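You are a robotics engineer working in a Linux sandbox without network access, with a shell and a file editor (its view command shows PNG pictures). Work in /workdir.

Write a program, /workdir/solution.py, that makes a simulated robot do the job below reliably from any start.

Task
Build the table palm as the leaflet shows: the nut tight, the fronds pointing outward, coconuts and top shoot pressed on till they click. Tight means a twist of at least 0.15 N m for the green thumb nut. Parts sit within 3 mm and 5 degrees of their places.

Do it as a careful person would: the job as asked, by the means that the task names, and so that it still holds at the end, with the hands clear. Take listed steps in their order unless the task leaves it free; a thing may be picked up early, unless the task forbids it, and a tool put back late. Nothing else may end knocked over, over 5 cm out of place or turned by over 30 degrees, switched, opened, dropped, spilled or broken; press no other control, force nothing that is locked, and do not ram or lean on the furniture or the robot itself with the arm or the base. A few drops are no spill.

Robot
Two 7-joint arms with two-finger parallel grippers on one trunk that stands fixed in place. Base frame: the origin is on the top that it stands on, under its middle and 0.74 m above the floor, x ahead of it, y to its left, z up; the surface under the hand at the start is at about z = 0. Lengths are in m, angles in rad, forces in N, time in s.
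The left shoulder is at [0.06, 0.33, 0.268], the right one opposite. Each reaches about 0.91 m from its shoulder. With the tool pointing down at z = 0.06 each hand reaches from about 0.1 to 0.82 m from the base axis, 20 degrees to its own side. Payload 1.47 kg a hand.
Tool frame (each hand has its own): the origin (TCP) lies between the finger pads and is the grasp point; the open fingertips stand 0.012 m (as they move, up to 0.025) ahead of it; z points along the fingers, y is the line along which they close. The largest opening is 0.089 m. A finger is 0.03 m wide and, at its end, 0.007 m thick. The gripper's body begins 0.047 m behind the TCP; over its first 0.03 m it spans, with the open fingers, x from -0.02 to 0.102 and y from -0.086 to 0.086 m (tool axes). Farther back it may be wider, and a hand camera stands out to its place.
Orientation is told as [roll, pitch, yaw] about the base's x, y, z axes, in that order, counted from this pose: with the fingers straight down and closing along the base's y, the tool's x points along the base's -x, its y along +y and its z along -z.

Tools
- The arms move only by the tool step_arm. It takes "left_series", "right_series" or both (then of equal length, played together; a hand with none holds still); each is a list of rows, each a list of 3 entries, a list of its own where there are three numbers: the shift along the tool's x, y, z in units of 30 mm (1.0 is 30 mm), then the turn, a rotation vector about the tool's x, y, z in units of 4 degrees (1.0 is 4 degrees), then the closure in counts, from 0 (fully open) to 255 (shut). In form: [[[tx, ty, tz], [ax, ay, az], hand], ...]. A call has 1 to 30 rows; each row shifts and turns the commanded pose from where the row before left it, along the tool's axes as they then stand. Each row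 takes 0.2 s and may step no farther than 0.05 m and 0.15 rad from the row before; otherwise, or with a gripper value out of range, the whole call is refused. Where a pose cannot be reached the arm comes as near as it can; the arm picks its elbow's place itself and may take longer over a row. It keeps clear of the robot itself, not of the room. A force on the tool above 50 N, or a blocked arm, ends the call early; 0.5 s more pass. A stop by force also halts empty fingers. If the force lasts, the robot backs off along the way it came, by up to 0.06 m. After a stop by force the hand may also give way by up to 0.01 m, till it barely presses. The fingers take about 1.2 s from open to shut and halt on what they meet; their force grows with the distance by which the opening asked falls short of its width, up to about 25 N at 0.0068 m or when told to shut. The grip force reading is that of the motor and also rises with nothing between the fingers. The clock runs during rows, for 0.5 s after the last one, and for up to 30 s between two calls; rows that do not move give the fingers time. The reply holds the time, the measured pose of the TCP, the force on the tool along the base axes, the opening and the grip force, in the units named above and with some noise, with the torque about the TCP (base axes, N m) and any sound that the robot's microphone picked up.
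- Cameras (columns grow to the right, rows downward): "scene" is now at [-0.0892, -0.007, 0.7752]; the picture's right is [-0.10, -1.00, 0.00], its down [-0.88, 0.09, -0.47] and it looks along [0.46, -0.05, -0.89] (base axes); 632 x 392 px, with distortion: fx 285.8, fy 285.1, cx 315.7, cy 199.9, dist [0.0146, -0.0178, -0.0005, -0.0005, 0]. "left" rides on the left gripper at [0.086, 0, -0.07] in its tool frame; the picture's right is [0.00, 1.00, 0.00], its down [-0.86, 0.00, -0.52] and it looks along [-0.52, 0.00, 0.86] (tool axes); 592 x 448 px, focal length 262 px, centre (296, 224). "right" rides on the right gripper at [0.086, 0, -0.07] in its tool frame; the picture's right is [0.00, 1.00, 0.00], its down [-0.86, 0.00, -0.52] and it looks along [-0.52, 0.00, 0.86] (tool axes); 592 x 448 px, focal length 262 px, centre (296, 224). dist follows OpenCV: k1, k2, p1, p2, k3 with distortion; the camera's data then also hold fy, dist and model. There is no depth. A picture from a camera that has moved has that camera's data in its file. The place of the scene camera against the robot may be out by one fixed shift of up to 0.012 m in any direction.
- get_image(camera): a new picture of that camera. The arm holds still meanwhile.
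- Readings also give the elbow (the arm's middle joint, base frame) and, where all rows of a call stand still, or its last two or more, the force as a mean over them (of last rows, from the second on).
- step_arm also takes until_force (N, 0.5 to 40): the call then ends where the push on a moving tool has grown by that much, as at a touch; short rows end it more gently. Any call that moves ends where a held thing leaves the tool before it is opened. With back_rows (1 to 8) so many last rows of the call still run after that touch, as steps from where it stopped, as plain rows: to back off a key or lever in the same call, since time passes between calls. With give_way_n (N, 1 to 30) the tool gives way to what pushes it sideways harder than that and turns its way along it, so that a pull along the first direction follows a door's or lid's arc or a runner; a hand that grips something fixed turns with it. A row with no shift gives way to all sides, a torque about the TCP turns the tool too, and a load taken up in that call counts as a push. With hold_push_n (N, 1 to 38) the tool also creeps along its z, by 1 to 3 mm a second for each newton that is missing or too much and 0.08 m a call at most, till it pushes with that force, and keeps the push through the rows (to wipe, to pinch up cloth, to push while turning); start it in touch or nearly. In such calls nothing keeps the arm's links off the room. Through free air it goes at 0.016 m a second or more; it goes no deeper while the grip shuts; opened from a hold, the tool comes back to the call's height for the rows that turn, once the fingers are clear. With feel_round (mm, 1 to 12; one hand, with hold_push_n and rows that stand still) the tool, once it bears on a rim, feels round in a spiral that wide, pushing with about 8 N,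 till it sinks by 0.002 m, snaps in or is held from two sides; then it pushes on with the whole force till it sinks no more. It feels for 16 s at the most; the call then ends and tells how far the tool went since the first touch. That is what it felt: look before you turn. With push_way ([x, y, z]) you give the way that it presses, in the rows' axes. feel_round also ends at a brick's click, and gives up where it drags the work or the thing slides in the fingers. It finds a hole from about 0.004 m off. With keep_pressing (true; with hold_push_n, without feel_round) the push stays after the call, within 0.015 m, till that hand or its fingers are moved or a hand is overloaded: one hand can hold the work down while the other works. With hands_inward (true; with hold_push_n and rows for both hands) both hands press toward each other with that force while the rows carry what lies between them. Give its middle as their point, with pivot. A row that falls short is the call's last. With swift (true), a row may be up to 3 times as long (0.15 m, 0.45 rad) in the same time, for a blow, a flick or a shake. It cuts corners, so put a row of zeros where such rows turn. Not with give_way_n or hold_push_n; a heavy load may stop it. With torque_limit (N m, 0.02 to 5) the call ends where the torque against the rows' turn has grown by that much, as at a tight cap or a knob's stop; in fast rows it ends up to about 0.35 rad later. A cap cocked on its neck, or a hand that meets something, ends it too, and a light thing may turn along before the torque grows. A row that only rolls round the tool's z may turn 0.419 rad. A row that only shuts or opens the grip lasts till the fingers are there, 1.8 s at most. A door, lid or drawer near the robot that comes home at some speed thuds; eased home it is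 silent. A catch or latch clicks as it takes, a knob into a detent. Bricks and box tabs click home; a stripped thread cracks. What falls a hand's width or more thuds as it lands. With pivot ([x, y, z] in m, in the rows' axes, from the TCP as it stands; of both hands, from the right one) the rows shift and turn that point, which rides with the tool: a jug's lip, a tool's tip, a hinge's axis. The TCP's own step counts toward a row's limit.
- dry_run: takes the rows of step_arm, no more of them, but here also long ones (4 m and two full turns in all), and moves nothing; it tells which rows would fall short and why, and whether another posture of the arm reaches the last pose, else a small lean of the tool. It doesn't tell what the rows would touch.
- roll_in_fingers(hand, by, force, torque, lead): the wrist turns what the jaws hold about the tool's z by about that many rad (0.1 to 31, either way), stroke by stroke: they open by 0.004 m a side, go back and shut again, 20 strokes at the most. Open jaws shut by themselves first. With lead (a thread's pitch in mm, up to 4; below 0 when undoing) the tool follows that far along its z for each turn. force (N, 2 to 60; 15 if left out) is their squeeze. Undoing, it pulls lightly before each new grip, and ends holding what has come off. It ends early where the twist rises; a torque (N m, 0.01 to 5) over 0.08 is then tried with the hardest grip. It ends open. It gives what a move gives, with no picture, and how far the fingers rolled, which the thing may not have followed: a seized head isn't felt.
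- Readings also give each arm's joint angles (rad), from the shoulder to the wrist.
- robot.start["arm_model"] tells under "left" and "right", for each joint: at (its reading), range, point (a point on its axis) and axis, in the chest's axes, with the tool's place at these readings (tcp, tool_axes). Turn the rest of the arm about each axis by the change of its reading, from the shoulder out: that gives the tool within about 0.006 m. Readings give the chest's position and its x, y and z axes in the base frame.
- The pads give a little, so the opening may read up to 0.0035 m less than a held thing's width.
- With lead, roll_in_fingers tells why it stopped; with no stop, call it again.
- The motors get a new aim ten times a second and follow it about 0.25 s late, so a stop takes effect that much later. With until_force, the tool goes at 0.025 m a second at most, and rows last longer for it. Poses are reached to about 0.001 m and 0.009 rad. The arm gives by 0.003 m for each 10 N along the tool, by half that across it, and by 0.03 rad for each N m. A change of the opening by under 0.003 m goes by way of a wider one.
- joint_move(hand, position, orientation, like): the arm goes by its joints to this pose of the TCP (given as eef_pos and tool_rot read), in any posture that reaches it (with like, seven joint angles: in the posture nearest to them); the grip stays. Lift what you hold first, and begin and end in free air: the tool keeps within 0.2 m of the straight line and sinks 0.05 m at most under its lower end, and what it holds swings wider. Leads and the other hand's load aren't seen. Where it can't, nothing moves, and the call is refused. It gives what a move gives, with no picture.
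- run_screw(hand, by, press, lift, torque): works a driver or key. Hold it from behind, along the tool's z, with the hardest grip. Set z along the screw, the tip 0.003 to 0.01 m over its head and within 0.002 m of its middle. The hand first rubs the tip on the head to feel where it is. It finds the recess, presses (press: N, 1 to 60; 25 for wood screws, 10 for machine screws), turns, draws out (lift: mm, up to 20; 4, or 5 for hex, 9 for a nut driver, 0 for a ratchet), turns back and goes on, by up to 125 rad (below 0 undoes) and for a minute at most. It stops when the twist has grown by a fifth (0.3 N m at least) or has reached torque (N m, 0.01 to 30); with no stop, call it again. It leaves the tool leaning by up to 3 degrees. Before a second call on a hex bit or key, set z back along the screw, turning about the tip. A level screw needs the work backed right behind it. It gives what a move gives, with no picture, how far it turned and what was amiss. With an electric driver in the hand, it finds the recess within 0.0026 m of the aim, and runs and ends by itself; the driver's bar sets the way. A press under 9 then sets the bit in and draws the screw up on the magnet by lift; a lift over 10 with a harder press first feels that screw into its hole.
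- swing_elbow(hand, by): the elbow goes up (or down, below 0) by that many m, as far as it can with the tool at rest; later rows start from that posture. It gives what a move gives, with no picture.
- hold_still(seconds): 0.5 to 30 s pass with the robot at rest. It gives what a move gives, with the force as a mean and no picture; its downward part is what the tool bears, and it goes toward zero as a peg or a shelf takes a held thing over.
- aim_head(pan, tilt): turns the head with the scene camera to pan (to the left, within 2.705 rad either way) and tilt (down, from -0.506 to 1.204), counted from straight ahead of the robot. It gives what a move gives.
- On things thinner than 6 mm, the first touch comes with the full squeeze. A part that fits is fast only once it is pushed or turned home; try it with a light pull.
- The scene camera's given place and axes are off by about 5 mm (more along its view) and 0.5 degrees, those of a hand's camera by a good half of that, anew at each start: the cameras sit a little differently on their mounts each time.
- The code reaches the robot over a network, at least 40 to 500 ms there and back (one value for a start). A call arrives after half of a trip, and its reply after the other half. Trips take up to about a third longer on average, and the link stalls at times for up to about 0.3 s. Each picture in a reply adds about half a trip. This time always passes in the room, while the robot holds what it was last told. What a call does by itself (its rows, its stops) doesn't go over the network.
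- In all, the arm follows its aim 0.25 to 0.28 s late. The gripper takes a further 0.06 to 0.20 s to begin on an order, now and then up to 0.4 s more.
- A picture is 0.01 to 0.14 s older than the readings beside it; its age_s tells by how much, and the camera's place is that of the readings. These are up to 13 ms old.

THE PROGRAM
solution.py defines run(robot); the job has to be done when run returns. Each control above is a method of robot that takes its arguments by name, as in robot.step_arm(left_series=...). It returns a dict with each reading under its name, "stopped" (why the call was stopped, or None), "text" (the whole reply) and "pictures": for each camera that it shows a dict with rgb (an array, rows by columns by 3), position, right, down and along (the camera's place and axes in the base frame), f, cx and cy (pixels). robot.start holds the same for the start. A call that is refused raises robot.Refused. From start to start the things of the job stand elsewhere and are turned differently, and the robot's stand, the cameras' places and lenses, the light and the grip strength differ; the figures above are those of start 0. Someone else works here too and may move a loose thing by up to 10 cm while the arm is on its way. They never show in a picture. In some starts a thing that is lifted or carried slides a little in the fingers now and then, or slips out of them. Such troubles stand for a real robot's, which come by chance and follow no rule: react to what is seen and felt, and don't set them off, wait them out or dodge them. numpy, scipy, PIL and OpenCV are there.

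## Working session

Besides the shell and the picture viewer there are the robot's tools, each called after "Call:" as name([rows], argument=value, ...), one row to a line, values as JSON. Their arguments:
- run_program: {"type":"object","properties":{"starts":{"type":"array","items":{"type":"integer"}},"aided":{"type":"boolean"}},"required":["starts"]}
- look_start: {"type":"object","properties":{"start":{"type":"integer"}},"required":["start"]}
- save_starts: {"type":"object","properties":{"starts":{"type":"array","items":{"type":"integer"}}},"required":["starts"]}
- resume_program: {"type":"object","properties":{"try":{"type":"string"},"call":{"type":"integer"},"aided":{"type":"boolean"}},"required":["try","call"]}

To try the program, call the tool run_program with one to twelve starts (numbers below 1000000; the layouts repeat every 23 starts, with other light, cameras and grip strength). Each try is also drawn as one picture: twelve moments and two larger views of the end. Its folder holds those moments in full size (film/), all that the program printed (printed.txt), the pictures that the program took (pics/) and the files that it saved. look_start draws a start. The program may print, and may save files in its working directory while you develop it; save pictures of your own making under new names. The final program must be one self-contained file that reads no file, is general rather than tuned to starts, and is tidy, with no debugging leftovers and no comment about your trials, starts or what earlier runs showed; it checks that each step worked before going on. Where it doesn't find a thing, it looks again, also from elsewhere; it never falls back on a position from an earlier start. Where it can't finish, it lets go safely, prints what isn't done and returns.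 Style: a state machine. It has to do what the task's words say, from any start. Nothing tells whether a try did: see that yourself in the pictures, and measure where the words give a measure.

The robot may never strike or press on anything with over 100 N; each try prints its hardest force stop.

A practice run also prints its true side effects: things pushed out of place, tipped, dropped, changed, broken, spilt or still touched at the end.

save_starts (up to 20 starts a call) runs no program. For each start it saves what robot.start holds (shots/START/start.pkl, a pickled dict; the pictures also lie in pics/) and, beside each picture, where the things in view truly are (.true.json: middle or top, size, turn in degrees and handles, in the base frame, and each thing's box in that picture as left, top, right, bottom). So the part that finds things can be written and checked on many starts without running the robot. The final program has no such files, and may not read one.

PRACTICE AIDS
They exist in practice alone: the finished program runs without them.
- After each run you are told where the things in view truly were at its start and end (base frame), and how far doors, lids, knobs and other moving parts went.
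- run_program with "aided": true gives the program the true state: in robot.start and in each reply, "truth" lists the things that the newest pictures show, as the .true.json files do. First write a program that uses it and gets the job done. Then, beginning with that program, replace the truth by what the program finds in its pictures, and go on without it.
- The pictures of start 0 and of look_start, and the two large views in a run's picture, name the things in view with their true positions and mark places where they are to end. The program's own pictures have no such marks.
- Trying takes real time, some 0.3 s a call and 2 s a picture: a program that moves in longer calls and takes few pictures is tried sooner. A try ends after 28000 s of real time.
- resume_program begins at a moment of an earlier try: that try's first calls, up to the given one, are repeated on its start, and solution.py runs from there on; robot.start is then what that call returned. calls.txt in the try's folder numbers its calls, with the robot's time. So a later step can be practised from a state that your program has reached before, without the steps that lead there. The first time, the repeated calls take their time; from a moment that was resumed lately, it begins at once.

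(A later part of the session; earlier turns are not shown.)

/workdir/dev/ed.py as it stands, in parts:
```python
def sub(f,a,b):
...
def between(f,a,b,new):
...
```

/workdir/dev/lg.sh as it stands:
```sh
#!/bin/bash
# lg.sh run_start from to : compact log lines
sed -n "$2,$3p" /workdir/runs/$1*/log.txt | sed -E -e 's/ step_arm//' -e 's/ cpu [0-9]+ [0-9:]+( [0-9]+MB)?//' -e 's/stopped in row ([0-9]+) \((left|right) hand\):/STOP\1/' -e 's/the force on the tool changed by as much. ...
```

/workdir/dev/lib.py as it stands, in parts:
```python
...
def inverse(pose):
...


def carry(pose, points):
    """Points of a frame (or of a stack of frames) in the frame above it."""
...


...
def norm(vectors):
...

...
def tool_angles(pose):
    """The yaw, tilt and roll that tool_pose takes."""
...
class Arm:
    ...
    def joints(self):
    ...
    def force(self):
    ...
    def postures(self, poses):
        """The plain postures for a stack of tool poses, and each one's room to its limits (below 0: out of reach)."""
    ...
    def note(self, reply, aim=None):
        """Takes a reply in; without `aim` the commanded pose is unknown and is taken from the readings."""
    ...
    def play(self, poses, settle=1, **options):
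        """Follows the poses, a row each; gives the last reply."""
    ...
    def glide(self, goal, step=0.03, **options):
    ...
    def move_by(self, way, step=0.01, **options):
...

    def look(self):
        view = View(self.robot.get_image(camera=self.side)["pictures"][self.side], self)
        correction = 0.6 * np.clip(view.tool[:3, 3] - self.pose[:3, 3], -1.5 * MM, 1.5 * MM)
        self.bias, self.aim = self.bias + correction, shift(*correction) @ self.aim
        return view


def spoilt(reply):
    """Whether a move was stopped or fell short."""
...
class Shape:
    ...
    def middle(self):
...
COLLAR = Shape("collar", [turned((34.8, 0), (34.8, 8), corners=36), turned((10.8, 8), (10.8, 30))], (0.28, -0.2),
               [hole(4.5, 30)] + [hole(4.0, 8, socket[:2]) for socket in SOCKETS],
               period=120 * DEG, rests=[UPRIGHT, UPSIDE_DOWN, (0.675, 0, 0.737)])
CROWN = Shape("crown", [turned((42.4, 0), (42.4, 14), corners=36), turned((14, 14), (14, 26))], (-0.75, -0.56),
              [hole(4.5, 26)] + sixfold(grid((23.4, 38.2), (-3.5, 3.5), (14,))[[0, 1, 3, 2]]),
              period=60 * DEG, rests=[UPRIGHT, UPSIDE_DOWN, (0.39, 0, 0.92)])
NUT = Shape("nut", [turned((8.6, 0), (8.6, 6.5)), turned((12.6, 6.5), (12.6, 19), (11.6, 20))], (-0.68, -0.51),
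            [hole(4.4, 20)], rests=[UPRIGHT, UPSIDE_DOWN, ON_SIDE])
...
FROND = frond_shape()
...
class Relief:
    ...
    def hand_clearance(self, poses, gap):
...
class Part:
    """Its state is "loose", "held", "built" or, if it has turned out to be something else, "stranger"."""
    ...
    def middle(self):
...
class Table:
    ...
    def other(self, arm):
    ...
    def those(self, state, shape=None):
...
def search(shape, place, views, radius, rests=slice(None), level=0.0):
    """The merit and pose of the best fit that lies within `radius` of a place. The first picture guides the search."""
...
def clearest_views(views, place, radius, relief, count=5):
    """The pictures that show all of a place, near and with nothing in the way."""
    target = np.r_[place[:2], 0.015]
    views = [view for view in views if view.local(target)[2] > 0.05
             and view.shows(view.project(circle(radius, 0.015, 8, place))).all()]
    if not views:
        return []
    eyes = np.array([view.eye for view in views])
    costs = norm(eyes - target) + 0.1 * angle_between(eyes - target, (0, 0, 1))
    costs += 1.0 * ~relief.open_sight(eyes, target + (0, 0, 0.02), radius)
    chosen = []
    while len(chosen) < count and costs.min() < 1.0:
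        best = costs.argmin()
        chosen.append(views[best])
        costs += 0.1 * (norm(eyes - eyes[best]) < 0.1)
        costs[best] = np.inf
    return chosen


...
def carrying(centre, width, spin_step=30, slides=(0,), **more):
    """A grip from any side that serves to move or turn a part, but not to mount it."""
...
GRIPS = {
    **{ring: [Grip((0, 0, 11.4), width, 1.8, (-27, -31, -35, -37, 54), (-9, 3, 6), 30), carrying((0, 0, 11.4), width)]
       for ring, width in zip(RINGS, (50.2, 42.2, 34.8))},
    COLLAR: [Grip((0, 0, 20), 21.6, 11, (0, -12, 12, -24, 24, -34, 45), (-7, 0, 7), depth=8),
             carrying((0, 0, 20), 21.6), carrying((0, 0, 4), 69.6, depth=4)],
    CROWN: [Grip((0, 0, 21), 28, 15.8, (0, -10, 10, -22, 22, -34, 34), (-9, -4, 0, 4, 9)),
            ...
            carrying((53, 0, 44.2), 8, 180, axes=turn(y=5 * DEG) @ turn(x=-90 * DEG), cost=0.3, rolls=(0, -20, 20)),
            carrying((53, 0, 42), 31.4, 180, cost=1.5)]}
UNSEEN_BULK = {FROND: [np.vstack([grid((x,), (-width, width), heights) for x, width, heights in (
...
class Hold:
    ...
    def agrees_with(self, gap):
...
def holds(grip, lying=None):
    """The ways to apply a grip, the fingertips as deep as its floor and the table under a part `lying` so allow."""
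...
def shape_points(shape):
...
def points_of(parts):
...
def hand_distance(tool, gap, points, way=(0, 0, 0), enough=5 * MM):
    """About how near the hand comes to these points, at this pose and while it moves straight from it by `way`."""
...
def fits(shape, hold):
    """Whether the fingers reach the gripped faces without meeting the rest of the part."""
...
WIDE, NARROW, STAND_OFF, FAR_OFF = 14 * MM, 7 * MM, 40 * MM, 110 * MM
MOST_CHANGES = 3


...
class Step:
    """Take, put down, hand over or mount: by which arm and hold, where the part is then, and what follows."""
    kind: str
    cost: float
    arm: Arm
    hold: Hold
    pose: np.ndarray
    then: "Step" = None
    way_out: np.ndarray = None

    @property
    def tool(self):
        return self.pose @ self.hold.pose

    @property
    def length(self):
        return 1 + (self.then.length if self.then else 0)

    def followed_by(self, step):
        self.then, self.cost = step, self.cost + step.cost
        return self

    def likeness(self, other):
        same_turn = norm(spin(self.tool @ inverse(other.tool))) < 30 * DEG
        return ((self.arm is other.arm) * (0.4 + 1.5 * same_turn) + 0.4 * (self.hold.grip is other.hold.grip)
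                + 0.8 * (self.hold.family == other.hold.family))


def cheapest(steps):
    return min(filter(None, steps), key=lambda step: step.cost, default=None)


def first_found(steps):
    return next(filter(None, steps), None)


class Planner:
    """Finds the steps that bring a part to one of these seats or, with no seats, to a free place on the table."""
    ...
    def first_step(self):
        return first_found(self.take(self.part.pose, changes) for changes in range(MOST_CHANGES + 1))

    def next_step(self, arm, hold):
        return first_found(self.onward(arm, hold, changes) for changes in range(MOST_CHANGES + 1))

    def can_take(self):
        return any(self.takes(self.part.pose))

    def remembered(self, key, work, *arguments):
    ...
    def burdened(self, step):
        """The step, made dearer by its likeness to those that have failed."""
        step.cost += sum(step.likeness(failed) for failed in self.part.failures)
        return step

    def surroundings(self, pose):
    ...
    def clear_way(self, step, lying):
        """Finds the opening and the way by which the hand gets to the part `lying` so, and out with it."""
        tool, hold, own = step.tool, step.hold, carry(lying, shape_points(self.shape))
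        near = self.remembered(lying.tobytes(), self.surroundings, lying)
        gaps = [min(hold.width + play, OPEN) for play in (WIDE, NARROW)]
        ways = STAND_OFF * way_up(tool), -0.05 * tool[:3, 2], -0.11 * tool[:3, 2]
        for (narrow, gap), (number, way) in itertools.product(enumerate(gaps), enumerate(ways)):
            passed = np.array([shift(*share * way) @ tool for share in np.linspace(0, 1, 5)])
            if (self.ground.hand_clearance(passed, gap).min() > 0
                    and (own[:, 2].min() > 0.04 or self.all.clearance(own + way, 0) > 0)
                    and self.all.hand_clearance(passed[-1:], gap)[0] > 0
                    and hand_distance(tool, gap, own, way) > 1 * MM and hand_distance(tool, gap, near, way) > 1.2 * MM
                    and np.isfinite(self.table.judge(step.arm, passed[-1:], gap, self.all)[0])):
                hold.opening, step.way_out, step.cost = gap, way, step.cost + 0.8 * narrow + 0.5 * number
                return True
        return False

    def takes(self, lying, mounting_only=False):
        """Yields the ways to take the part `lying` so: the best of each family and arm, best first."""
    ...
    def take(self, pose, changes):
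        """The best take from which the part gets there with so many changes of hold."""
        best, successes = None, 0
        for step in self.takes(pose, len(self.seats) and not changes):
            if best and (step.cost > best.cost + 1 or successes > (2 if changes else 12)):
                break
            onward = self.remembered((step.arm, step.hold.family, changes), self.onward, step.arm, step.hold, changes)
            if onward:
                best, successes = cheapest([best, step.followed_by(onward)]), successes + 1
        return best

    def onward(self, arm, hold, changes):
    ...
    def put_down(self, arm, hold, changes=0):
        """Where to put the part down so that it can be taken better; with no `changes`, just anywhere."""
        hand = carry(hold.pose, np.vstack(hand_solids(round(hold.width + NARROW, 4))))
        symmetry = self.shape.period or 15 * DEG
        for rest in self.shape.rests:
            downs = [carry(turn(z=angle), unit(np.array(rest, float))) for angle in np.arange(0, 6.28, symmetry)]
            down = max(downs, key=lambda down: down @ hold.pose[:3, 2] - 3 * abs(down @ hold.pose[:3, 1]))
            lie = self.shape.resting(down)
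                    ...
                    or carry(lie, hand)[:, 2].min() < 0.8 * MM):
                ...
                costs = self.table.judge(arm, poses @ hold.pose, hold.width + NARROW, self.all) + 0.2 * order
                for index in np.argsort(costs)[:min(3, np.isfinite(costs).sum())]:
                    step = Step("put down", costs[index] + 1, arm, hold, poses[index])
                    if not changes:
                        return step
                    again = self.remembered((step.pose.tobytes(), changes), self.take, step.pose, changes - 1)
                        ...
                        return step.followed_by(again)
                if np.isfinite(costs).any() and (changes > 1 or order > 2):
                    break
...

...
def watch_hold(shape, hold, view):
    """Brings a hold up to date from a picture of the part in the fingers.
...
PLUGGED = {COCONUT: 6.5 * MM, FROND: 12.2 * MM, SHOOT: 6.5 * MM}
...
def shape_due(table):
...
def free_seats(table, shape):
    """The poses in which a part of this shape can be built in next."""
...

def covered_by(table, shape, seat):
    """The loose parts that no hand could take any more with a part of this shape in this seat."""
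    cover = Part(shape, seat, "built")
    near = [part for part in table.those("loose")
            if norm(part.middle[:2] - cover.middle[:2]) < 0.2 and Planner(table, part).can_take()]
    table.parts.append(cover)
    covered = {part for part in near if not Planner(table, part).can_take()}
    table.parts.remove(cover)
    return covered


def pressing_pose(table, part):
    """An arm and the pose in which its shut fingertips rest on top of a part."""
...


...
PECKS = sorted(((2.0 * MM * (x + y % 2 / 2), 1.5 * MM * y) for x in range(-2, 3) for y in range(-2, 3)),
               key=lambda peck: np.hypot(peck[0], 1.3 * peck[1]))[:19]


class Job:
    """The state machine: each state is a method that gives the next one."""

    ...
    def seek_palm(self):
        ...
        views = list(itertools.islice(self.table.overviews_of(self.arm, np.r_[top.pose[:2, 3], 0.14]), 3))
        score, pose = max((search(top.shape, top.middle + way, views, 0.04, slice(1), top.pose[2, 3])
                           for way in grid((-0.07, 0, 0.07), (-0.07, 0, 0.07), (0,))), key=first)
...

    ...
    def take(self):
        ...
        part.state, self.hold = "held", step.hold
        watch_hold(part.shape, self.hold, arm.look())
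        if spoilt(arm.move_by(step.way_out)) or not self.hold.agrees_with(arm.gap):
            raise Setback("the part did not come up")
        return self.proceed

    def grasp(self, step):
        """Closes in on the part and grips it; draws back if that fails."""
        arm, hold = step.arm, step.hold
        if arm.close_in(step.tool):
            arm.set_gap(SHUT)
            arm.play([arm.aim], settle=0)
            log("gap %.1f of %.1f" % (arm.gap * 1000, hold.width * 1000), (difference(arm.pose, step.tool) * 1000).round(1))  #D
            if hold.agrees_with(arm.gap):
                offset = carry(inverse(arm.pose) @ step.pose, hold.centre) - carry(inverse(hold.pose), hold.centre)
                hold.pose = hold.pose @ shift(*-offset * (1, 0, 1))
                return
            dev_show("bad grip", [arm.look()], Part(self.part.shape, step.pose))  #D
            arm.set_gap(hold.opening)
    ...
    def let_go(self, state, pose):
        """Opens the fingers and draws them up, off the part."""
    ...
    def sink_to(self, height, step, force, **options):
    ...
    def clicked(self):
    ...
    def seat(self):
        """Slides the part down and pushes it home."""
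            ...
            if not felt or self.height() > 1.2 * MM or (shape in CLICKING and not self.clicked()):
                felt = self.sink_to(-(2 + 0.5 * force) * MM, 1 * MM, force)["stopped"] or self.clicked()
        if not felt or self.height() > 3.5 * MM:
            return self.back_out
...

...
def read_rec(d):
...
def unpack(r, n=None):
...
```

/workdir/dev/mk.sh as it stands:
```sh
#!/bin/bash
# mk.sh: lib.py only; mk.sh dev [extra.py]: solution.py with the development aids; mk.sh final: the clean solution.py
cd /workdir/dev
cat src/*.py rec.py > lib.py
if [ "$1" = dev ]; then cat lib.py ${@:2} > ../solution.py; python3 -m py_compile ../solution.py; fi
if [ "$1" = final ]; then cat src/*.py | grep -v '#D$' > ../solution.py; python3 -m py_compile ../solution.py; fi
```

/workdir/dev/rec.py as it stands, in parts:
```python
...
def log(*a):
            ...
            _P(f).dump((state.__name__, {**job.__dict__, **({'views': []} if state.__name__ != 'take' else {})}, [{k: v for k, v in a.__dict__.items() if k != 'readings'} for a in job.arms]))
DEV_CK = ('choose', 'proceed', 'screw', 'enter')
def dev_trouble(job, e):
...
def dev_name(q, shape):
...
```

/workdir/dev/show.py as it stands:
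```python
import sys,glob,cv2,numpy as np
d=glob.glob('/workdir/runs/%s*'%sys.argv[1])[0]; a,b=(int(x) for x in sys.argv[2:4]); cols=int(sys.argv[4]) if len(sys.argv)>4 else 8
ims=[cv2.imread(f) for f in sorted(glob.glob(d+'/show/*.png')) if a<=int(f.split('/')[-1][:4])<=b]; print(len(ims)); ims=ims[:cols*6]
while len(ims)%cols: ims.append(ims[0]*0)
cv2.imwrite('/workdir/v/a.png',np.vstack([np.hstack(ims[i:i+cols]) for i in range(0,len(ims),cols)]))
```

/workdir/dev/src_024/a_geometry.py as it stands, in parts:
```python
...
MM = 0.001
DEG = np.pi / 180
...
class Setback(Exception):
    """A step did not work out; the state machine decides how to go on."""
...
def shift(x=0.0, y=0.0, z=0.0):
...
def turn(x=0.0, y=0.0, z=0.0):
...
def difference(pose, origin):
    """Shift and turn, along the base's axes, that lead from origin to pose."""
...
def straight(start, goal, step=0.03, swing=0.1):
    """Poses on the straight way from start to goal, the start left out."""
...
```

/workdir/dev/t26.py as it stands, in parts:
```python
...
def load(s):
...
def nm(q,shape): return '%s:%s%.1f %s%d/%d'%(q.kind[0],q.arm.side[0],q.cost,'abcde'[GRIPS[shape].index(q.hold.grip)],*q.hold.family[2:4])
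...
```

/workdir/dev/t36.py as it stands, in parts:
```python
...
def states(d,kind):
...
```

```bash
cd /workdir/dev; (./lg.sh 025_start145 912 945 150; echo ....;  ./lg.sh 025_start151 534 556 150; echo ...; ./lg.sh 025_start151 838 850 150) | grep -vE '== (choose|recover|plan)|refit|joint_move' | cut -c1-145
```

```text
== locate top shoot call 696
 #698 1420.9 r n22 [0.3729 -0.2916 0.0571] F[-0.1 0.0 -0.5] M[-0.01 -0.02 0.02] g0.0161/0 
 #701 1425.4 r n12 [0.4756 -0.2768 0.4005] F[-0.4 0.8 0.7] M[0.02 -0.01 0.0] g0.0161/0 
 #704 1432.1 r n12 [0.3948 -0.2106 0.1409] F[-0.1 -0.5 -0.2] M[-0.01 0.0 0.02] g0.0161/0 
locate 0.49 survey 0.33
== take top shoot call 705
step take:r 0.7 a-20/0 > mount:r 0.1 a-20/0 open 33 at [ 365. -211. 0.] tool [-43. -20. 0.] out [ 0.0125 -0.0117 0.047 ]
 #706 1435.2 r n1 [0.3948 -0.2106 0.141] F[0.5 0.6 -0.3] M[0.0 0.02 0.0] g0.0332/0 
 #708 1439.4 r n14 [0.3805 -0.2263 0.0903] F[-0.1 0.4 0.4] M[0.0 0.01 -0.01] g0.0332/0 
hover 0.52
 #710 1442.8 {uf: 5} r n12 [0.3731 -0.2183 0.0621] F[1.0 0.1 -0.4] M[-0.04 -0.02 0.01] g0.0332/0 STOP9 the force on the tool changed by as muc 
 #711 1444.7 r n5 [0.3801 -0.2256 0.0918] F[0.3 -0.2 -0.6] M[-0.01 -0.03 0.01] g0.0332/0 
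!! TROUBLE Setback('the grip failed')
== locate top shoot call 711
 #713 1449.8 r n14 [0.4591 -0.1965 0.4006] F[-0.3 -0.2 -0.1] M[-0.01 -0.01 0.03] g0.0332/0 
 #720 1463.3 l n16 [0.3207 -0.2557 0.1267] F[-0.1 0.7 -0.3] M[0.01 -0.01 0.0] g0.0128/0 
 #723 1467.9 l n14 [0.4318 -0.1794 0.1834] F[0.6 1.5 -0.1] M[-0.01 0.01 -0.02] g0.0128/0 
locate 0.44 survey 0.49
== take top shoot call 724
step take:l 2.3 a-20/-7 > mount:l 0.5 a-20/-7 open 33 at [ 365. -212. 0.] tool [ 17. -20. 0.] out [0.0359 0.0112 0.1034]
 #725 1471.2 l n1 [0.4317 -0.1795 0.1834] F[-0.4 0.5 -0.6] M[0.0 -0.01 0.0] g0.0328/0 
 #727 1473.7 l n6 [0.4104 -0.1978 0.1443] F[0.4 1.1 -0.6] M[0.01 -0.02 0.03] g0.0328/0 
 #728 1477.9 {uf: 5} l n9 [0.3884 -0.2055 0.0793] F[0.6 -0.2 -0.5] M[-0.02 0.03 0.0] g0.0328/0 
hover 0.52
 #730 1481.4 {uf: 5} l n10 [0.3767 -0.2082 0.0445] F[-1.0 0.0 -0.6] M[-0.01 0.0 0.01] g0.0328/0 
....
== locate crown call 445
 #447 718.6 l n18 [0.2819 0.0025 0.0841] F[-0.3 -0.3 0.1] M[-0.05 0.03 0.01] g0.0282/0 
 #450 722.5 l n15 [0.3048 0.0054 0.0848] F[0.0 0.4 0.6] M[-0.01 0.04 0.03] g0.0282/0 
locate 0.73 survey 0.67
== take crown call 451
step take:l 0.5 a0/0 > mount:l 0.1 a0/0 open 42 at [295. -5. -0.] tool [-59. 0. -0.] out [-0. -0. 0.04]
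 #452 725.2 l n1 [0.3048 0.0053 0.0847] F[-0.8 -0.3 0.4] M[-0.03 -0.01 0.04] g0.0421/0 
 #454 728.7 l n14 [0.295 -0.0044 0.0796] F[0.5 -0.1 0.1] M[0.0 0.04 0.03] g0.0421/0 
hover 0.68
 #456 731.5 {uf: 5} l n10 [0.295 -0.0052 0.0442] F[-0.6 -0.8 -0.1] M[-0.01 -0.01 0.01] g0.0421/0 
 #457 732.7 {uf: 5} l n3 [0.2942 -0.0057 0.0395] F[-0.1 0.5 -0.6] M[0.0 0.0 0.01] g0.0421/0 
 #458 734.1 l n1 [0.2941 -0.0057 0.0394] F[0.3 0.4 -0.4] M[0.04 -0.01 -0.04] g0.0000/21 
 #459 735.0 l n1 [0.2941 -0.0057 0.0394] F[-0.7 0.7 0.6] M[-0.01 0.0 0.03] g0.0000/22 
gap 0.0 of 28.0 [-0.3 -0.4 0.1 6.9 -1.7 -5.1]
 #461 736.8 l n1 [0.2941 -0.0057 0.0394] F[0.1 -0.2 0.6] M[0.0 -0.02 -0.01] g0.0417/0 
 #462 738.4 l n5 [0.2945 -0.0045 0.0791] F[0.0 0.3 0.9] M[0.01 0.01 -0.01] g0.0417/0 
!! TROUBLE Setback('the grip failed')
== locate crown call 462
...
locate 0.68 survey 0.43
== take frond call 688
step take:l 4.7 b0/0 > mount:l 2.5 b0/0 open 23 at [461. 569. 0.] tool [162. -1. 0.] out [-0. -0.0001 0.04 ]
 #689 1100.9 l n1 [0.4064 0.5756 0.1012] F[-0.2 -0.1 0.6] M[0.0 -0.03 0.01] g0.0230/0 
 #691 1106.0 l n22 [0.4584 0.5686 0.0801] F[0.2 0.1 -0.4] M[0.01 -0.01 0.03] g0.0230/0 
hover 0.56
 #693 1108.9 {uf: 5} l n10 [0.4589 0.5682 0.0437] F[-0.2 0.5 -1.1] M[0.01 0.0 0.02] g0.0230/0 
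 #694 1109.9 {uf: 5} l n3 [0.4591 0.5686 0.0433] F[1.0 0.2 0.3] M[0.01 -0.01 -0.01] g0.0230/0 STOP2 force
 #695 1111.5 l n5 [0.4591 0.5685 0.08] F[0.3 -0.4 0.1] M[-0.03 0.01 -0.02] g0.0230/0 
!! TROUBLE Setback('the grip failed')
```

```bash
cd /workdir/dev; export OMP_NUM_THREADS=1 OPENBLAS_NUM_THREADS=1; python3 show.py 025_start144 850 1000 6; ./lg.sh 025_start144 1010 1026 150 | grep -vE '^ #'
```

```text
22
hover 0.55
 refit [-0.3 0.1 0.2 -0.3 -0.2 -0.3]
gap 5.9 of 5.8 [-0.2 -0.2 -1.2 0.6 -2.9 -2.4]
in hand 0.00/0.00/0.00 [-0. -0. 0. -0. 0. -0.]
== proceed frond call 865
step hand over:r 7.4 a-32/10 > mount:r 3.7 a-32/10 open 20 at [400. 10. 412.] tool [90. 74. -0.] out [ 0. -0.0385 0.011 ]
== hand_over frond call 865
in hand 0.00/0.00/0.00 [-0. -0. 0. 0. 0. -0.]
```

View /workdir/v/a.png

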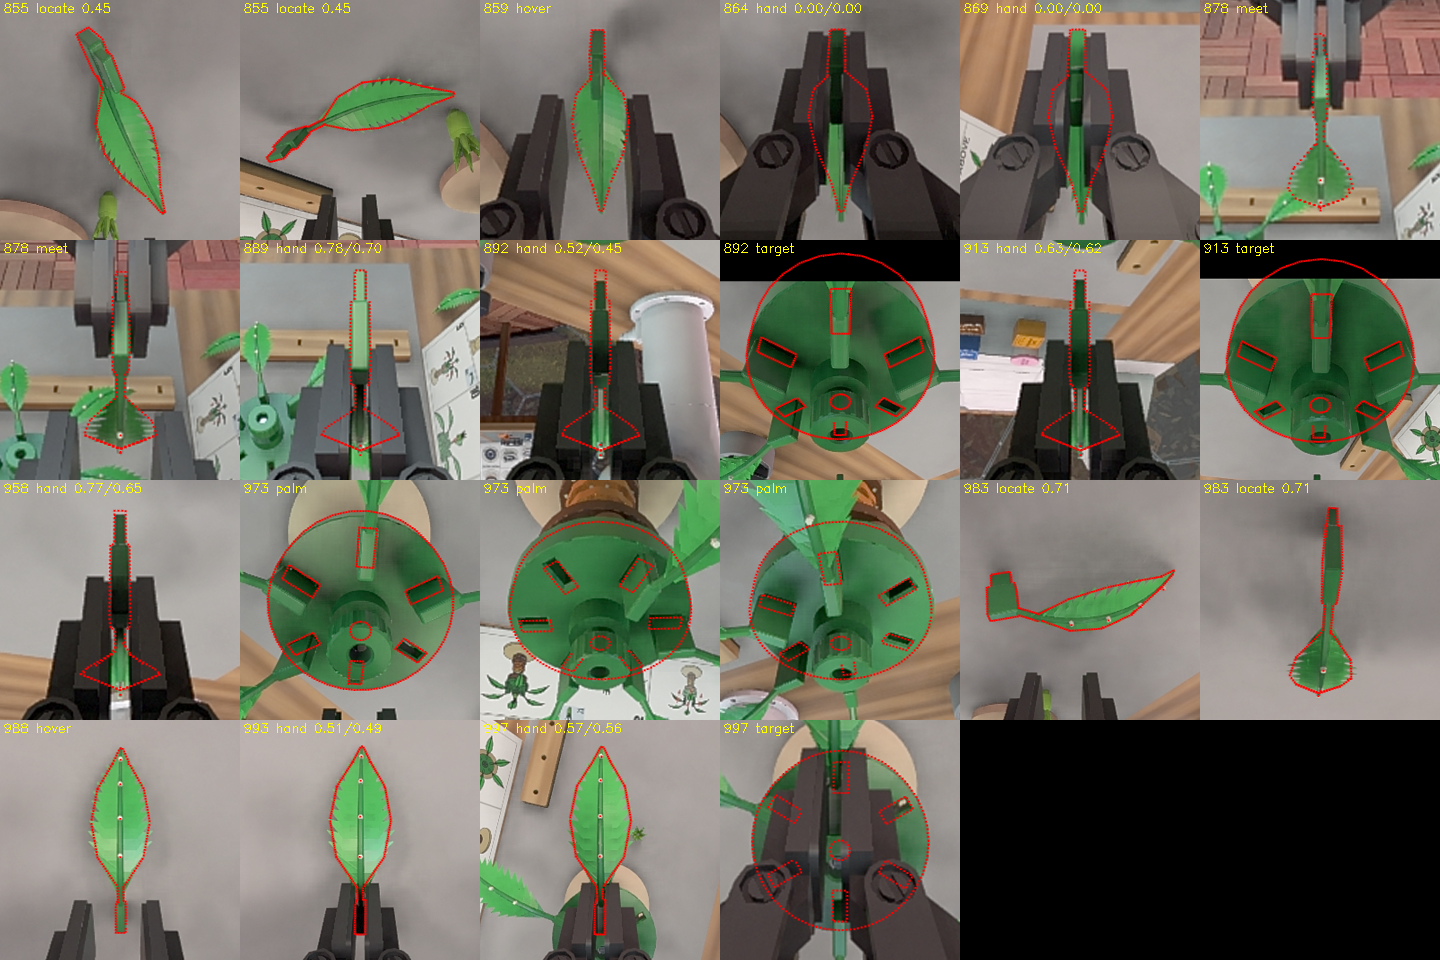

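```bash
cd /workdir/dev; export OMP_NUM_THREADS=1 OPENBLAS_NUM_THREADS=1; for s in /workdir/runs/02[45]*; do grep -E '^(== enter|entered at|step mount|!! TROUBLE Setback..the part did not go)' $s/log.txt | awk '/^step mount/{g=$4} /^== enter/{n=$3} /^entered/{print n,g,$4} /TROUBLE/{print n,g,"X"}'; done | grep -E '^(frond|coconut|top)' | awk '{k=$1" "$2; a[k]=a[k]" "$3} END{for(k in a) print k":"a[k]}' | sort; python3 - <<'E'
from lib import *
C=read_rec('/workdir/runs/025_start145')
ims=[]
for n in (699,705,709,721,724,729):
    if C[n][0]=='get_image':
        r=unpack(C[n][2]); ims.append(cv2.resize(list(r['pictures'].values())[0]['rgb'][...,::-1],None,fx=.75,fy=.75))
while len(ims)<6: ims.append(ims[0]*0)
cv2.imwrite('/workdir/v/a.png',np.vstack([np.hstack(ims[:3]),np.hstack(ims[3:6])]))
E
timeout 200 python3 u14.py 025_start145 696 365 -211 | grep -vE 'near built (large|medium|small|coco|coll|nut|crown)'
```

```text
coconut a-10/-7: 0 0 0 0 0
coconut a-10/0: 0 0 0 0 0 0 0
coconut a-10/7: 0 0
coconut a-30/7: 0
coconut a0/0: 0 0 0 0 0 0 0 0 0 0 0 0 0
coconut a10/0: 0 0
frond a-32/10: 0 0 0 0 2 0 0 0 0 0 X X 0 0 0 0 0 2 0 0 0 0 0 2 0 0 X 0 0 0 0
frond a32/-10: 0 0 0 0 0 X 0 X 0 0 0 0 0 1 0 0 0 0 0
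frond b0/0: 1 0 0 0 0 0 0 X 0 1 2 0 0 0 0
top a-10/0: 0
top a-20/-7: 0
top a-30/0: 0 0 0
top a0/0: 0
696 base [ 0.32  -0.08   0.104] [array([0.06 , 0.33 , 0.268]), array([ 0.06 , -0.33 ,  0.268])]
top shoot [[ 0.988 -0.157  0.     0.365]
 [ 0.157  0.988 -0.    -0.211]
 [-0.     0.     1.     0.   ]
 [ 0.     0.     0.     1.   ]]
near built frond [ 396. -101.  173.]
near built frond [301.  -4. 173.]
near built frond [244. -59. 173.]
near built frond [376. -25. 173.]
near built frond [ 339. -156.  173.]
near built frond [ 264. -135.  173.]
near built base [320. -80.  93.]
a 0 left 180 180 clear 170 reach 125 ok 110 way 3 lowest -0.0
a 0 right 180 180 clear 170 reach 135 ok 134 way 18 lowest -0.0
b 0 264 0
c 0 left 162 162 clear 132 reach 100 ok 74 way 1 lowest -0.0
c 0 right 162 162 clear 132 reach 121 ok 101 way 17 lowest -0.0
```

View /workdir/v/a.png

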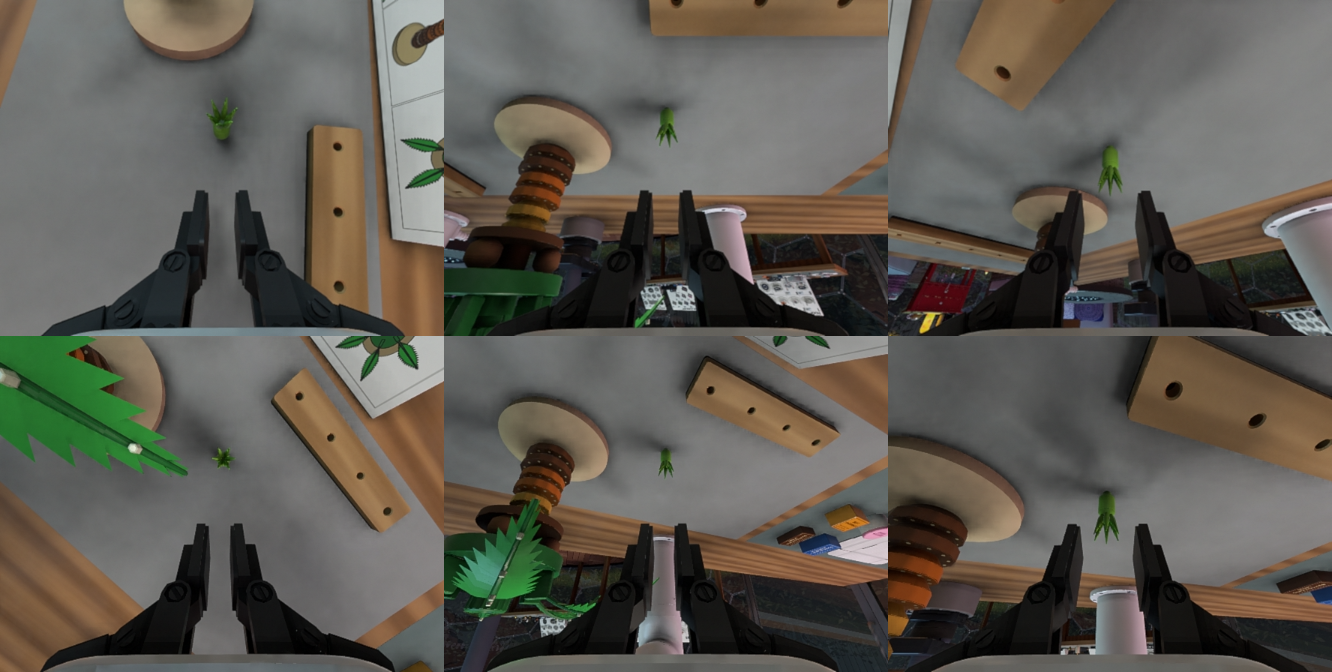

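```bash
cd /workdir/dev; export OMP_NUM_THREADS=1 OPENBLAS_NUM_THREADS=1; cat > u15.py <<'E'
from t36 import *
d='/workdir/runs/025_start145'
for n,J,v in states(d,'choose'):
    if n>=696: break
T=J.table; C=read_rec(d); arm=J.arms[1]
for m in (708,710):
    arm.readings=C[m][2]; tool=arm.pose
    for p in T.those('built',FROND):
        pts=points_of([p]); h=hand_distance(tool,arm.gap,pts,enough=.03)
        if h<.03:
            ds=[hand_distance(tool,arm.gap,q[None],enough=.03) for q in pts]; q=pts[np.argmin(ds)]
            print(m,(p.middle*1000).round(),round(h*1000,1),'tool frame',(carry(inverse(tool),q)*1000).round(),'frond frame',(carry(inverse(p.pose),q)*1000).round())
    links=arm.links(arm.joints[None])[0]; allp=points_of(T.those('built'))
    print(' links',(norm(links[:,None]-allp[None]).min(1)*1000).round())
print(C[710][2]['text'][:400])
E
timeout 200 python3 u15.py
```

```text
708 [ 339. -156.  173.] 12.4 tool frame [-66.   2. -68.] frond frame [93. -0. 30.]
 links [436. 394. 355. 319. 287. 249. 212. 183. 183. 183. 184. 185. 186. 188. 191. 194.]
710 [ 339. -156.  173.] 2.3 tool frame [-56.   7. -93.] frond frame [102.   0.  23.]
 links [426. 383. 342. 303. 268. 227. 188. 154. 154. 154. 154. 155. 157. 159. 162. 166.]
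time: 1442.8
left_eef_pos: [0.2178, 0.7628, 0.4]
left_tool_rot: [0.0, 0.002, -1.922]
left_ft_force: [-0.3, 0.2, -0.4]
left_moment: [-0.02, 0.0, -0.01]
left_finger_gap: 0.0128
left_gripper_force: 0.0
left_joint angles: [-0.984, -0.031, -0.23, 1.583, -0.007, 1.588, 0.005]
left_elbow: [0.0739, 0.3685, 0.5627]
right_eef_pos: [0.3731, -0.2183, 0.0621]
right_tool_rot: [-0.007, -0.353, 2.388]
right_ft_fo
```

```bash
cd /workdir/dev; cp -r src src_025; cat ed.py; cat > e26.py <<'E'
from ed import *
# planner: failures, room, a grip across the block
sub('j','''            carrying((53, 0, 42), 31.4, 180, cost=1.5)]}''','''            carrying((53, 0, 42), 31.4, 180, cost=1.5),
            carrying((0, 0, 20), 15.8, 180, (-6, 6), axes=turn(z=90 * DEG), cost=1.5)]}''')
sub('j','''MOST_CHANGES = 3
''','''MOST_CHANGES, HOPELESS, ROOMY = 3, 40, 8 * MM
''')
sub('j','''    way_out: np.ndarray = None

''','''    way_out: np.ndarray = None
    room: float = ROOMY

''')
between('j','    def likeness(self, other):','def cheapest(steps):','''    def repeats(self, other):
        change = difference(self.tool, other.tool)
        return self.arm is other.arm and norm(change[:3]) < 0.03 and norm(change[3:]) < 30 * DEG

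    def likeness(self, other):
        return (0.4 * (self.arm is other.arm) + 1.5 * self.repeats(other) + 0.4 * (self.hold.grip is other.hold.grip)
                + 0.8 * (self.hold.family == other.hold.family))


''')
sub('j','''def first_found(steps):
    return next(filter(None, steps), None)
''','''def simplest(plans):
    """The first of the plans that is not hopeless; if all are, the best of them."""
    best = None
    for plan in plans:
        best = cheapest([best, plan])
        if best and best.cost < HOPELESS:
            break
    return best
''')
sub('j','return first_found(self.take(','return simplest(self.take(')
sub('j','return first_found(self.onward(','return simplest(self.onward(')
sub('j','''    def can_take(self):
        return any(self.takes(self.part.pose))
''','''    def ease(self):
        """2 if the part can be taken with room to spare, 1 if only just, 0 if not at all."""
        ease = 0
        for step in self.takes(self.part.pose):
            ease = 1 + (step.room > ROOMY / 2)
            if ease == 2:
                break
        return ease
''')
sub('j','''        """The step, made dearer by its likeness to those that have failed."""
        step.cost += sum(step.likeness(failed) for failed in self.part.failures)
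''','''        """The step, made dearer by its likeness to those that have failed, and hopeless if it has failed twice."""
        failures = [failed for failed in self.part.failures if failed.kind == step.kind]
        step.cost += sum(map(step.likeness, failures)) + HOPELESS * (sum(map(step.repeats, failures)) // 2)
''')
sub('j','''                hold.opening, step.way_out, step.cost = gap, way, step.cost + 0.8 * narrow + 0.5 * number
''','''                hold.opening, step.way_out = gap, way
                step.room = hand_distance(tool, gap, near[near[:, 2] > 0.12], way, ROOMY)
                step.cost += 0.8 * narrow + 0.5 * number + 0.1 * ((ROOMY - step.room) / MM) ** 2
''')
sub('j','''            if best and (step.cost > best.cost + 1 or successes > (2 if changes else 12)):
                break
''','''            if best and (step.cost > best.cost + 1 and step.room == ROOMY or successes > (2 if changes else 12)):
                break
''')
sub('j','''                for index in np.argsort(costs)[:min(3, np.isfinite(costs).sum())]:
                    step = Step("put down", costs[index] + 1, arm, hold, poses[index])
                    if not changes:
''','''                steps = [self.burdened(Step("put down", cost + 1, arm, hold, pose))
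                         for cost, pose in zip(costs, poses) if np.isfinite(cost)]
                for step in sorted(steps, key=lambda option: option.cost)[:3]:
                    if not changes:
''')
sub('j','''                if np.isfinite(costs).any() and (changes > 1 or order > 2):''','''                if steps and (changes > 1 or order > 2):''')
between('l','def covered_by(','def pressing_pose(','''def covered_by(table, shape, seat):
    """The loose parts that would be hard or impossible to take with a part of this shape in this seat."""
    cover = Part(shape, seat, "built")
    before = {part: Planner(table, part).ease() for part in table.those("loose")
              if norm(part.middle[:2] - cover.middle[:2]) < 0.2}
    table.parts.append(cover)
    covered = {part for part, ease in before.items() if Planner(table, part).ease() < ease}
    table.parts.remove(cover)
    return covered


''')
# felt by force; lifting out of a rack
sub('m','''                felt = self.sink_to(-(2 + 0.5 * force) * MM, 1 * MM, force)["stopped"] or self.clicked()
''','''                stopped = self.sink_to(-(2 + 0.5 * force) * MM, 1 * MM, force)["stopped"]
                felt = stopped or self.arm.force[2] > 0.7 * force or self.clicked()
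''')
sub('m','''        watch_hold(part.shape, self.hold, arm.look())
        if spoilt(arm.move_by(step.way_out)) or not self.hold.agrees_with(arm.gap):
            raise Setback("the part did not come up")
        return self.proceed
''','''        watch_hold(part.shape, self.hold, arm.look())
        return self.lift

    def lift(self):
        """Draws the part up. If its rack comes along, sets that back and works the part out with a wobble."""
        arm, step, gripped = self.arm, self.step, self.arm.aim
        for sway in (0, 2.5 * DEG, 4 * DEG):
            path = wobbling(gripped, step.pose @ shift(z=6 * MM), sway) if sway else [gripped]
            reply = arm.play(path + straight(path[-1], shift(*step.way_out) @ gripped, 0.01))
            if spoilt(reply) or not self.hold.agrees_with(arm.gap):
                raise Setback("the part did not come up")
            if self.part.shape not in PLUGGED or arm.load() < RACK_WEIGHT:
                return self.proceed
            arm.glide(gripped, 4 * MM, until_force=4)
        self.let_go("loose", step.pose)
        raise Setback("the part sticks in its rack")
''')
sub('m','''class Job:''','''RACK_WEIGHT = 0.5


def wobbling(tool, pivot, sway):
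    """Poses in which a tool rises by a tab's length while it circles about a pivot."""
    return [shift(z=0.7 * MM * row) @ pivot @ turn(x=sway * np.cos(row * 60 * DEG)) @ turn(y=sway * np.sin(row * 120 * DEG))
            @ inverse(pivot) @ tool for row in range(20)]


class Job:''')
sub('m','''key=lambda peck: np.hypot(peck[0], 1.3 * peck[1]))[:19]


RACK''','''key=lambda peck: np.hypot(peck[0], 1.3 * peck[1]))[:19]
RACK''')
sub('b','''    def look(self):''','''    def load(self):
        """The weight that hangs on the tool."""
        reply = self.note(self.robot.hold_still(seconds=3), self.aim)
        log("load", reply[self.side + "_mean force"], reply[self.side + "_moment"])  #D
        return -reply[self.side + "_mean force"][2]

    def look(self):''')
sub('m','''        score, pose = max((search(top.shape''','''        if not views:
            raise Setback("no view of the palm")
        score, pose = max((search(top.shape''')
sub('rec.py',"'abcde'","'abcdef'")
sub('rec.py',"DEV_CK = ('choose', 'proceed', 'screw', 'enter')","DEV_CK = ('choose', 'proceed', 'screw', 'enter', 'lift')")
E
python3 e26.py; sed -i "s/'abcde'/'abcdef'/g" u13.py u14.py t26.py; grep -n 'first_found\|can_take' src/* *.py | grep -v '^lib\|^e[0-9]' | head; ./mk.sh; ./mk.sh dev; sed -n '/^def straight/,/^$/p;/^def turn/,/^$/p;/^def difference/,/^$/p' src/a_geometry.py; cat t26.py
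```

```text
def sub(f,a,b):
    f='/workdir/dev/'+(f if f.endswith('.py') else __import__('glob').glob('/workdir/dev/src/'+f+'_*.py')[0][13:])
    s=open(f).read(); assert s.count(a)==1,(f,s.count(a),a); open(f,'w').write(s.replace(a,b))
def between(f,a,b,new):
    f='/workdir/dev/'+(f if f.endswith('.py') else __import__('glob').glob('/workdir/dev/src/'+f+'_*.py')[0][13:])
    s=open(f).read(); assert s.count(a)==1,(f,s.count(a),a); i=s.index(a); j=s.index(b,i) if b else len(s); open(f,'w').write(s[:i]+new+s[j:])
def turn(x=0.0, y=0.0, z=0.0):
    return frame(axes=Rotation.from_rotvec((x, y, z)).as_matrix())

def difference(pose, origin):
    """Shift and turn, along the base's axes, that lead from origin to pose."""
    return np.r_[pose[:3, 3] - origin[:3, 3], spin(pose[:3, :3] @ origin[:3, :3].T)]

def straight(start, goal, step=0.03, swing=0.1):
    """Poses on the straight way from start to goal, the start left out."""
    change = difference(goal, start)
    count = int(max(1, np.ceil(norm(change[:3]) / step - 1e-6), np.ceil(norm(change[3:]) / swing - 1e-6)))
    return [nudged(start, change * k / count) for k in range(1, count + 1)]

from lib import *
import lib
SH={k.name:k for k in KIT}
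lib.log=lambda *a:None
def load(s):
    rb=Replay(__import__('glob').glob('../runs/0[01][89]_start%d'%s)[0]); J=Job(rb); T=J.table
    P,T.clutter=pickle.load(open('lay/lay%d.pkl'%s,'rb')); T.parts=[Part(SH[n],p,confirmed=True) for n,p in P]; T.top=footprint(np.array([p.middle for p in T.parts]),.04)
    base=T.those('loose',BASE)[0]; base.state='built'; base.pose=shift(*base.pose[:2,3]); J.palm='seen'; J.inspected=True; return J
def nm(q,shape): return '%s:%s%.1f %s%d/%d'%(q.kind[0],q.arm.side[0],q.cost,'abcdef'[GRIPS[shape].index(q.hold.grip)],*q.hold.family[2:4])
if __name__=='__main__':
  for s in map(int,sys.argv[1:]):
    J=load(s); T=J.table; out=[]; t=time.time()
    for rnd in range(40):
        t1=time.time(); st=J.choose()
        if st.__name__=='survey': out.append('MISSING '+shape_due(T).name); T.parts.append(Part(shape_due(T),free_seats(T,shape_due(T))[0],'built')); continue
        if st.__name__!='locate': break
        p=J.part; shape=p.shape; q=J.step or Planner(T,p,J.seats).first_step(); tl=angle_between(p.pose[:3,2],UP)/DEG
        if not q:
            out.append('%s NONE %s t%d %.0fs'%(shape.name.upper(),(p.middle[:2]*1000).round(),tl,time.time()-t1)); p.pose=J.seats[0]; p.state='built'; continue
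        txt=[nm(q,shape)]; c0=q.cost; J.arm=q.arm
        while q and q.kind in('take','hand over') and len(txt)<6:
            p.state='held'; q=Planner(T,p,J.seats).next_step(q.arm,q.hold); txt.append(nm(q,shape) if q else 'LOST')
        if not q: p.pose=J.seats[0]; p.state='built'
        else: p.pose=q.pose; p.state='built' if q.kind=='mount' else 'loose'
        if len(txt)>2 or p.state=='loose' or c0>3.5 or not q: out.append('%s %s t%d %.0fs'%(shape.name[:2],' '.join(txt),tl,time.time()-t1))
    print(s,'%.0fs'%(time.time()-t),st.__name__,' | '.join(out),flush=True)
```

```bash
cd /workdir/dev; export OMP_NUM_THREADS=1 OPENBLAS_NUM_THREADS=1; cat > e27.py <<'E'
from ed import *
sub('b','''        reply = self.note(self.robot.hold_still(seconds=3), self.aim)
        log("load", reply[self.side + "_mean force"], reply[self.side + "_moment"])  #D
        return -reply[self.side + "_mean force"][2]
''','''        force = self.play([self.aim] * 15, settle=0).get(self.side + "_mean force", np.zeros(3))
        log("load", force)  #D
        return -force[2]
''')
between('m','def wobbling(','class Job:','''def wobbling(tool, pivot, sway):
    """Poses in which a tool rises by a tab's length while it rocks about a pivot."""
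    return [shift(z=0.5 * MM * row) @ pivot @ turn(sway * np.sin(row * 36 * DEG), sway * np.sin(row * 72 * DEG))
            @ inverse(pivot) @ tool for row in range(1, 31)]


''')
E
python3 e27.py; ./mk.sh; ./mk.sh dev; cat > u9.py <<'E'
from t36 import *
from t26 import nm
d='/workdir/runs/'+sys.argv[1]
for n,J,v in states(d,'choose'):
    if n>=int(sys.argv[2]): break
T=J.table; shape=shape_due(T); seats=free_seats(T,shape)
for p in T.those('loose',shape):
  F=p.failures
  for k in sorted({0,len(F)}):
    p.failures=F[:k]; t=time.time(); pl=Planner(T,p,seats); q=pl.first_step(); print(k,p.shape.name,(p.middle*1000).round(),dev_name(q,shape) if q else None, q and (np.array(tool_angles(q.tool))/DEG).round(),q and round(q.room*1000,1),'%.1fs'%(time.time()-t))
E
(timeout 500 python3 u9.py 025_start141 653; timeout 500 python3 u9.py 025_start145 696) & (timeout 500 python3 u9.py 025_start143 735; timeout 500 python3 u9.py 025_start151 790); wait
```

```text
0 frond [357. 618.   9.] None None None 0.4s
0 top shoot [ 365. -211.   22.] take:r 0.4 a-30/0 > mount:r 0.2 a-30/0 [-51. -30.   0.] 8.0 0.9s
0 frond [125. 215.  14.] take:r 10.2 a-32/10 > mount:r 1.7 a-32/10 [ -0. -20.  16.] 8.0 0.5s
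2 frond [125. 215.  14.] take:l 6.4 c-45/0 > put down:l 4.4 c-45/0 > take:l 3.3 a32/-10 > mount:l 1.9 a32/-10 [  6. -34.   0.] 7.9 1.8s
0 frond [415. 583.  23.] take:l 6.2 b0/0 > mount:l 3.8 b0/0 [162.  -1.   1.] 8.0 0.4s
2 frond [415. 583.  23.] take:l 10.8 a32/-10 > put down:l 8.7 a32/-10 > take:l 6.8 a-32/10 > mount:l 5.6 a-32/10 [-18.  33.  -1.] 8.0 1.3s
```

```bash
cd /workdir/dev; export OMP_NUM_THREADS=1 OPENBLAS_NUM_THREADS=1; timeout 300 python3 u14.py 025_start141 653 358 619 | grep -v 'near built'; cat > u16.py <<'E'
from t36 import *
from t26 import nm
d='/workdir/runs/025_start141'
for n,J,v in states(d,'choose'):
    T=J.table; p=min(T.those('loose',FROND),key=lambda p:norm(p.middle[:2]-(.358,.619)))
    if shape_due(T) in (COLLAR,CROWN,FROND,NUT) and n<655:
        pl=Planner(T,p); print(n,shape_due(T).name,len(T.those('built',FROND)),'ease',pl.ease(),[(nm(q,FROND),(np.array(tool_angles(q.tool))/DEG).round().tolist(),round(q.room*1000,1)) for q in list(pl.takes(p.pose))[:4]])
    if n>655: break
grip=GRIPS[FROND][-1]
H=holds(grip,p.pose)
for h in H:
    tool=p.pose@h.pose; print(h.family[2:],fits(FROND,h),(np.array(tool_angles(tool))/DEG).round(),'room %.2f'%T.arms[0].postures(tool[None])[1][0],'ground %.1f'%(1000*pl.ground.hand_clearance(tool[None],h.width+NARROW)[0]),'own %.1f'%(1000*hand_distance(h.pose,h.width+NARROW,shape_points(FROND))),'near %.1f'%(1000*hand_distance(tool,h.width+NARROW,pl.surroundings(p.pose),enough=.02)))
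E
timeout 300 python3 u16.py
```

```text
653 base [0.319 0.47  0.072] [array([0.06 , 0.33 , 0.268]), array([ 0.06 , -0.33 ,  0.268])]
frond [[-0.983  0.031 -0.181  0.407]
 [-0.178 -0.404  0.897  0.605]
 [-0.045  0.914  0.403  0.002]
 [ 0.     0.     0.     1.   ]]
a 0 0 0
a -16 0 0
a 16 0 0
b 0 0 0
c 0 0 0
c -22 0 0
c 22 0 0
d 0 left 12 4 clear 4 reach 1 ok 1 way 0 lowest -0.3
d -20 0 0
d 20 left 18 4 clear 0 reach 2 ok 0 way 0 lowest 1.2
e 0 0 0
f 0 14 0
243 collar 0 ease 0 []
365 crown 0 ease 0 []
393 nut 0 ease 0 []
399 nut 0 ease 0 []
408 nut 0 ease 0 []
494 frond 0 ease 0 []
503 frond 0 ease 0 []
533 frond 1 ease 0 []
563 frond 2 ease 0 []
590 frond 3 ease 0 []
617 frond 4 ease 0 []
647 frond 5 ease 0 []
653 frond 5 ease 0 []
(-105, 6, np.int64(0)) False [-79. -38.  -3.] room 0.54 ground 2.5 own -2.1 near -16.8
(-90, 6, np.int64(0)) False [-79. -23.  -2.] room 0.32 ground 2.5 own -4.4 near 16.3
(-75, -6, np.int64(0)) False [-79.  -8.  -2.] room 0.27 ground 2.2 own 0.8 near 20.0
(-75, 6, np.int64(0)) False [-79.  -8.  -2.] room 0.28 ground 2.4 own -5.0 near 20.0
(-60, 6, np.int64(0)) False [-80.   7.  -2.] room 0.49 ground 2.2 own -5.4 near 20.0
(-45, -6, np.int64(0)) False [-80.  22.  -2.] room 0.40 ground 2.4 own -3.8 near 20.0
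(-30, -6, np.int64(0)) False [-80.  37.  -3.] room 0.28 ground 2.5 own -5.0 near 20.0
(30, 6, np.int64(180)) False [100. -37.   3.] room 1.08 ground 2.5 own -5.0 near 20.0
(45, 6, np.int64(180)) False [100. -22.   2.] room 0.77 ground 2.4 own -3.8 near 20.0
(60, -6, np.int64(180)) False [100.  -7.   2.] room 0.49 ground 2.2 own -5.4 near 20.0
(75, -6, np.int64(180)) False [101.   8.   2.] room 0.28 ground 2.4 own -5.0 near 20.0
(75, 6, np.int64(180)) False [101.   8.   2.] room 0.27 ground 2.2 own 0.8 near 20.0
(90, -6, np.int64(180)) False [101.  23.   2.] room 0.32 ground 2.5 own -4.4 near 16.1
(105, -6, np.int64(180)) False [101.  38.   3.] room 0.48 ground 2.5 own -2.1 near -16.8
```

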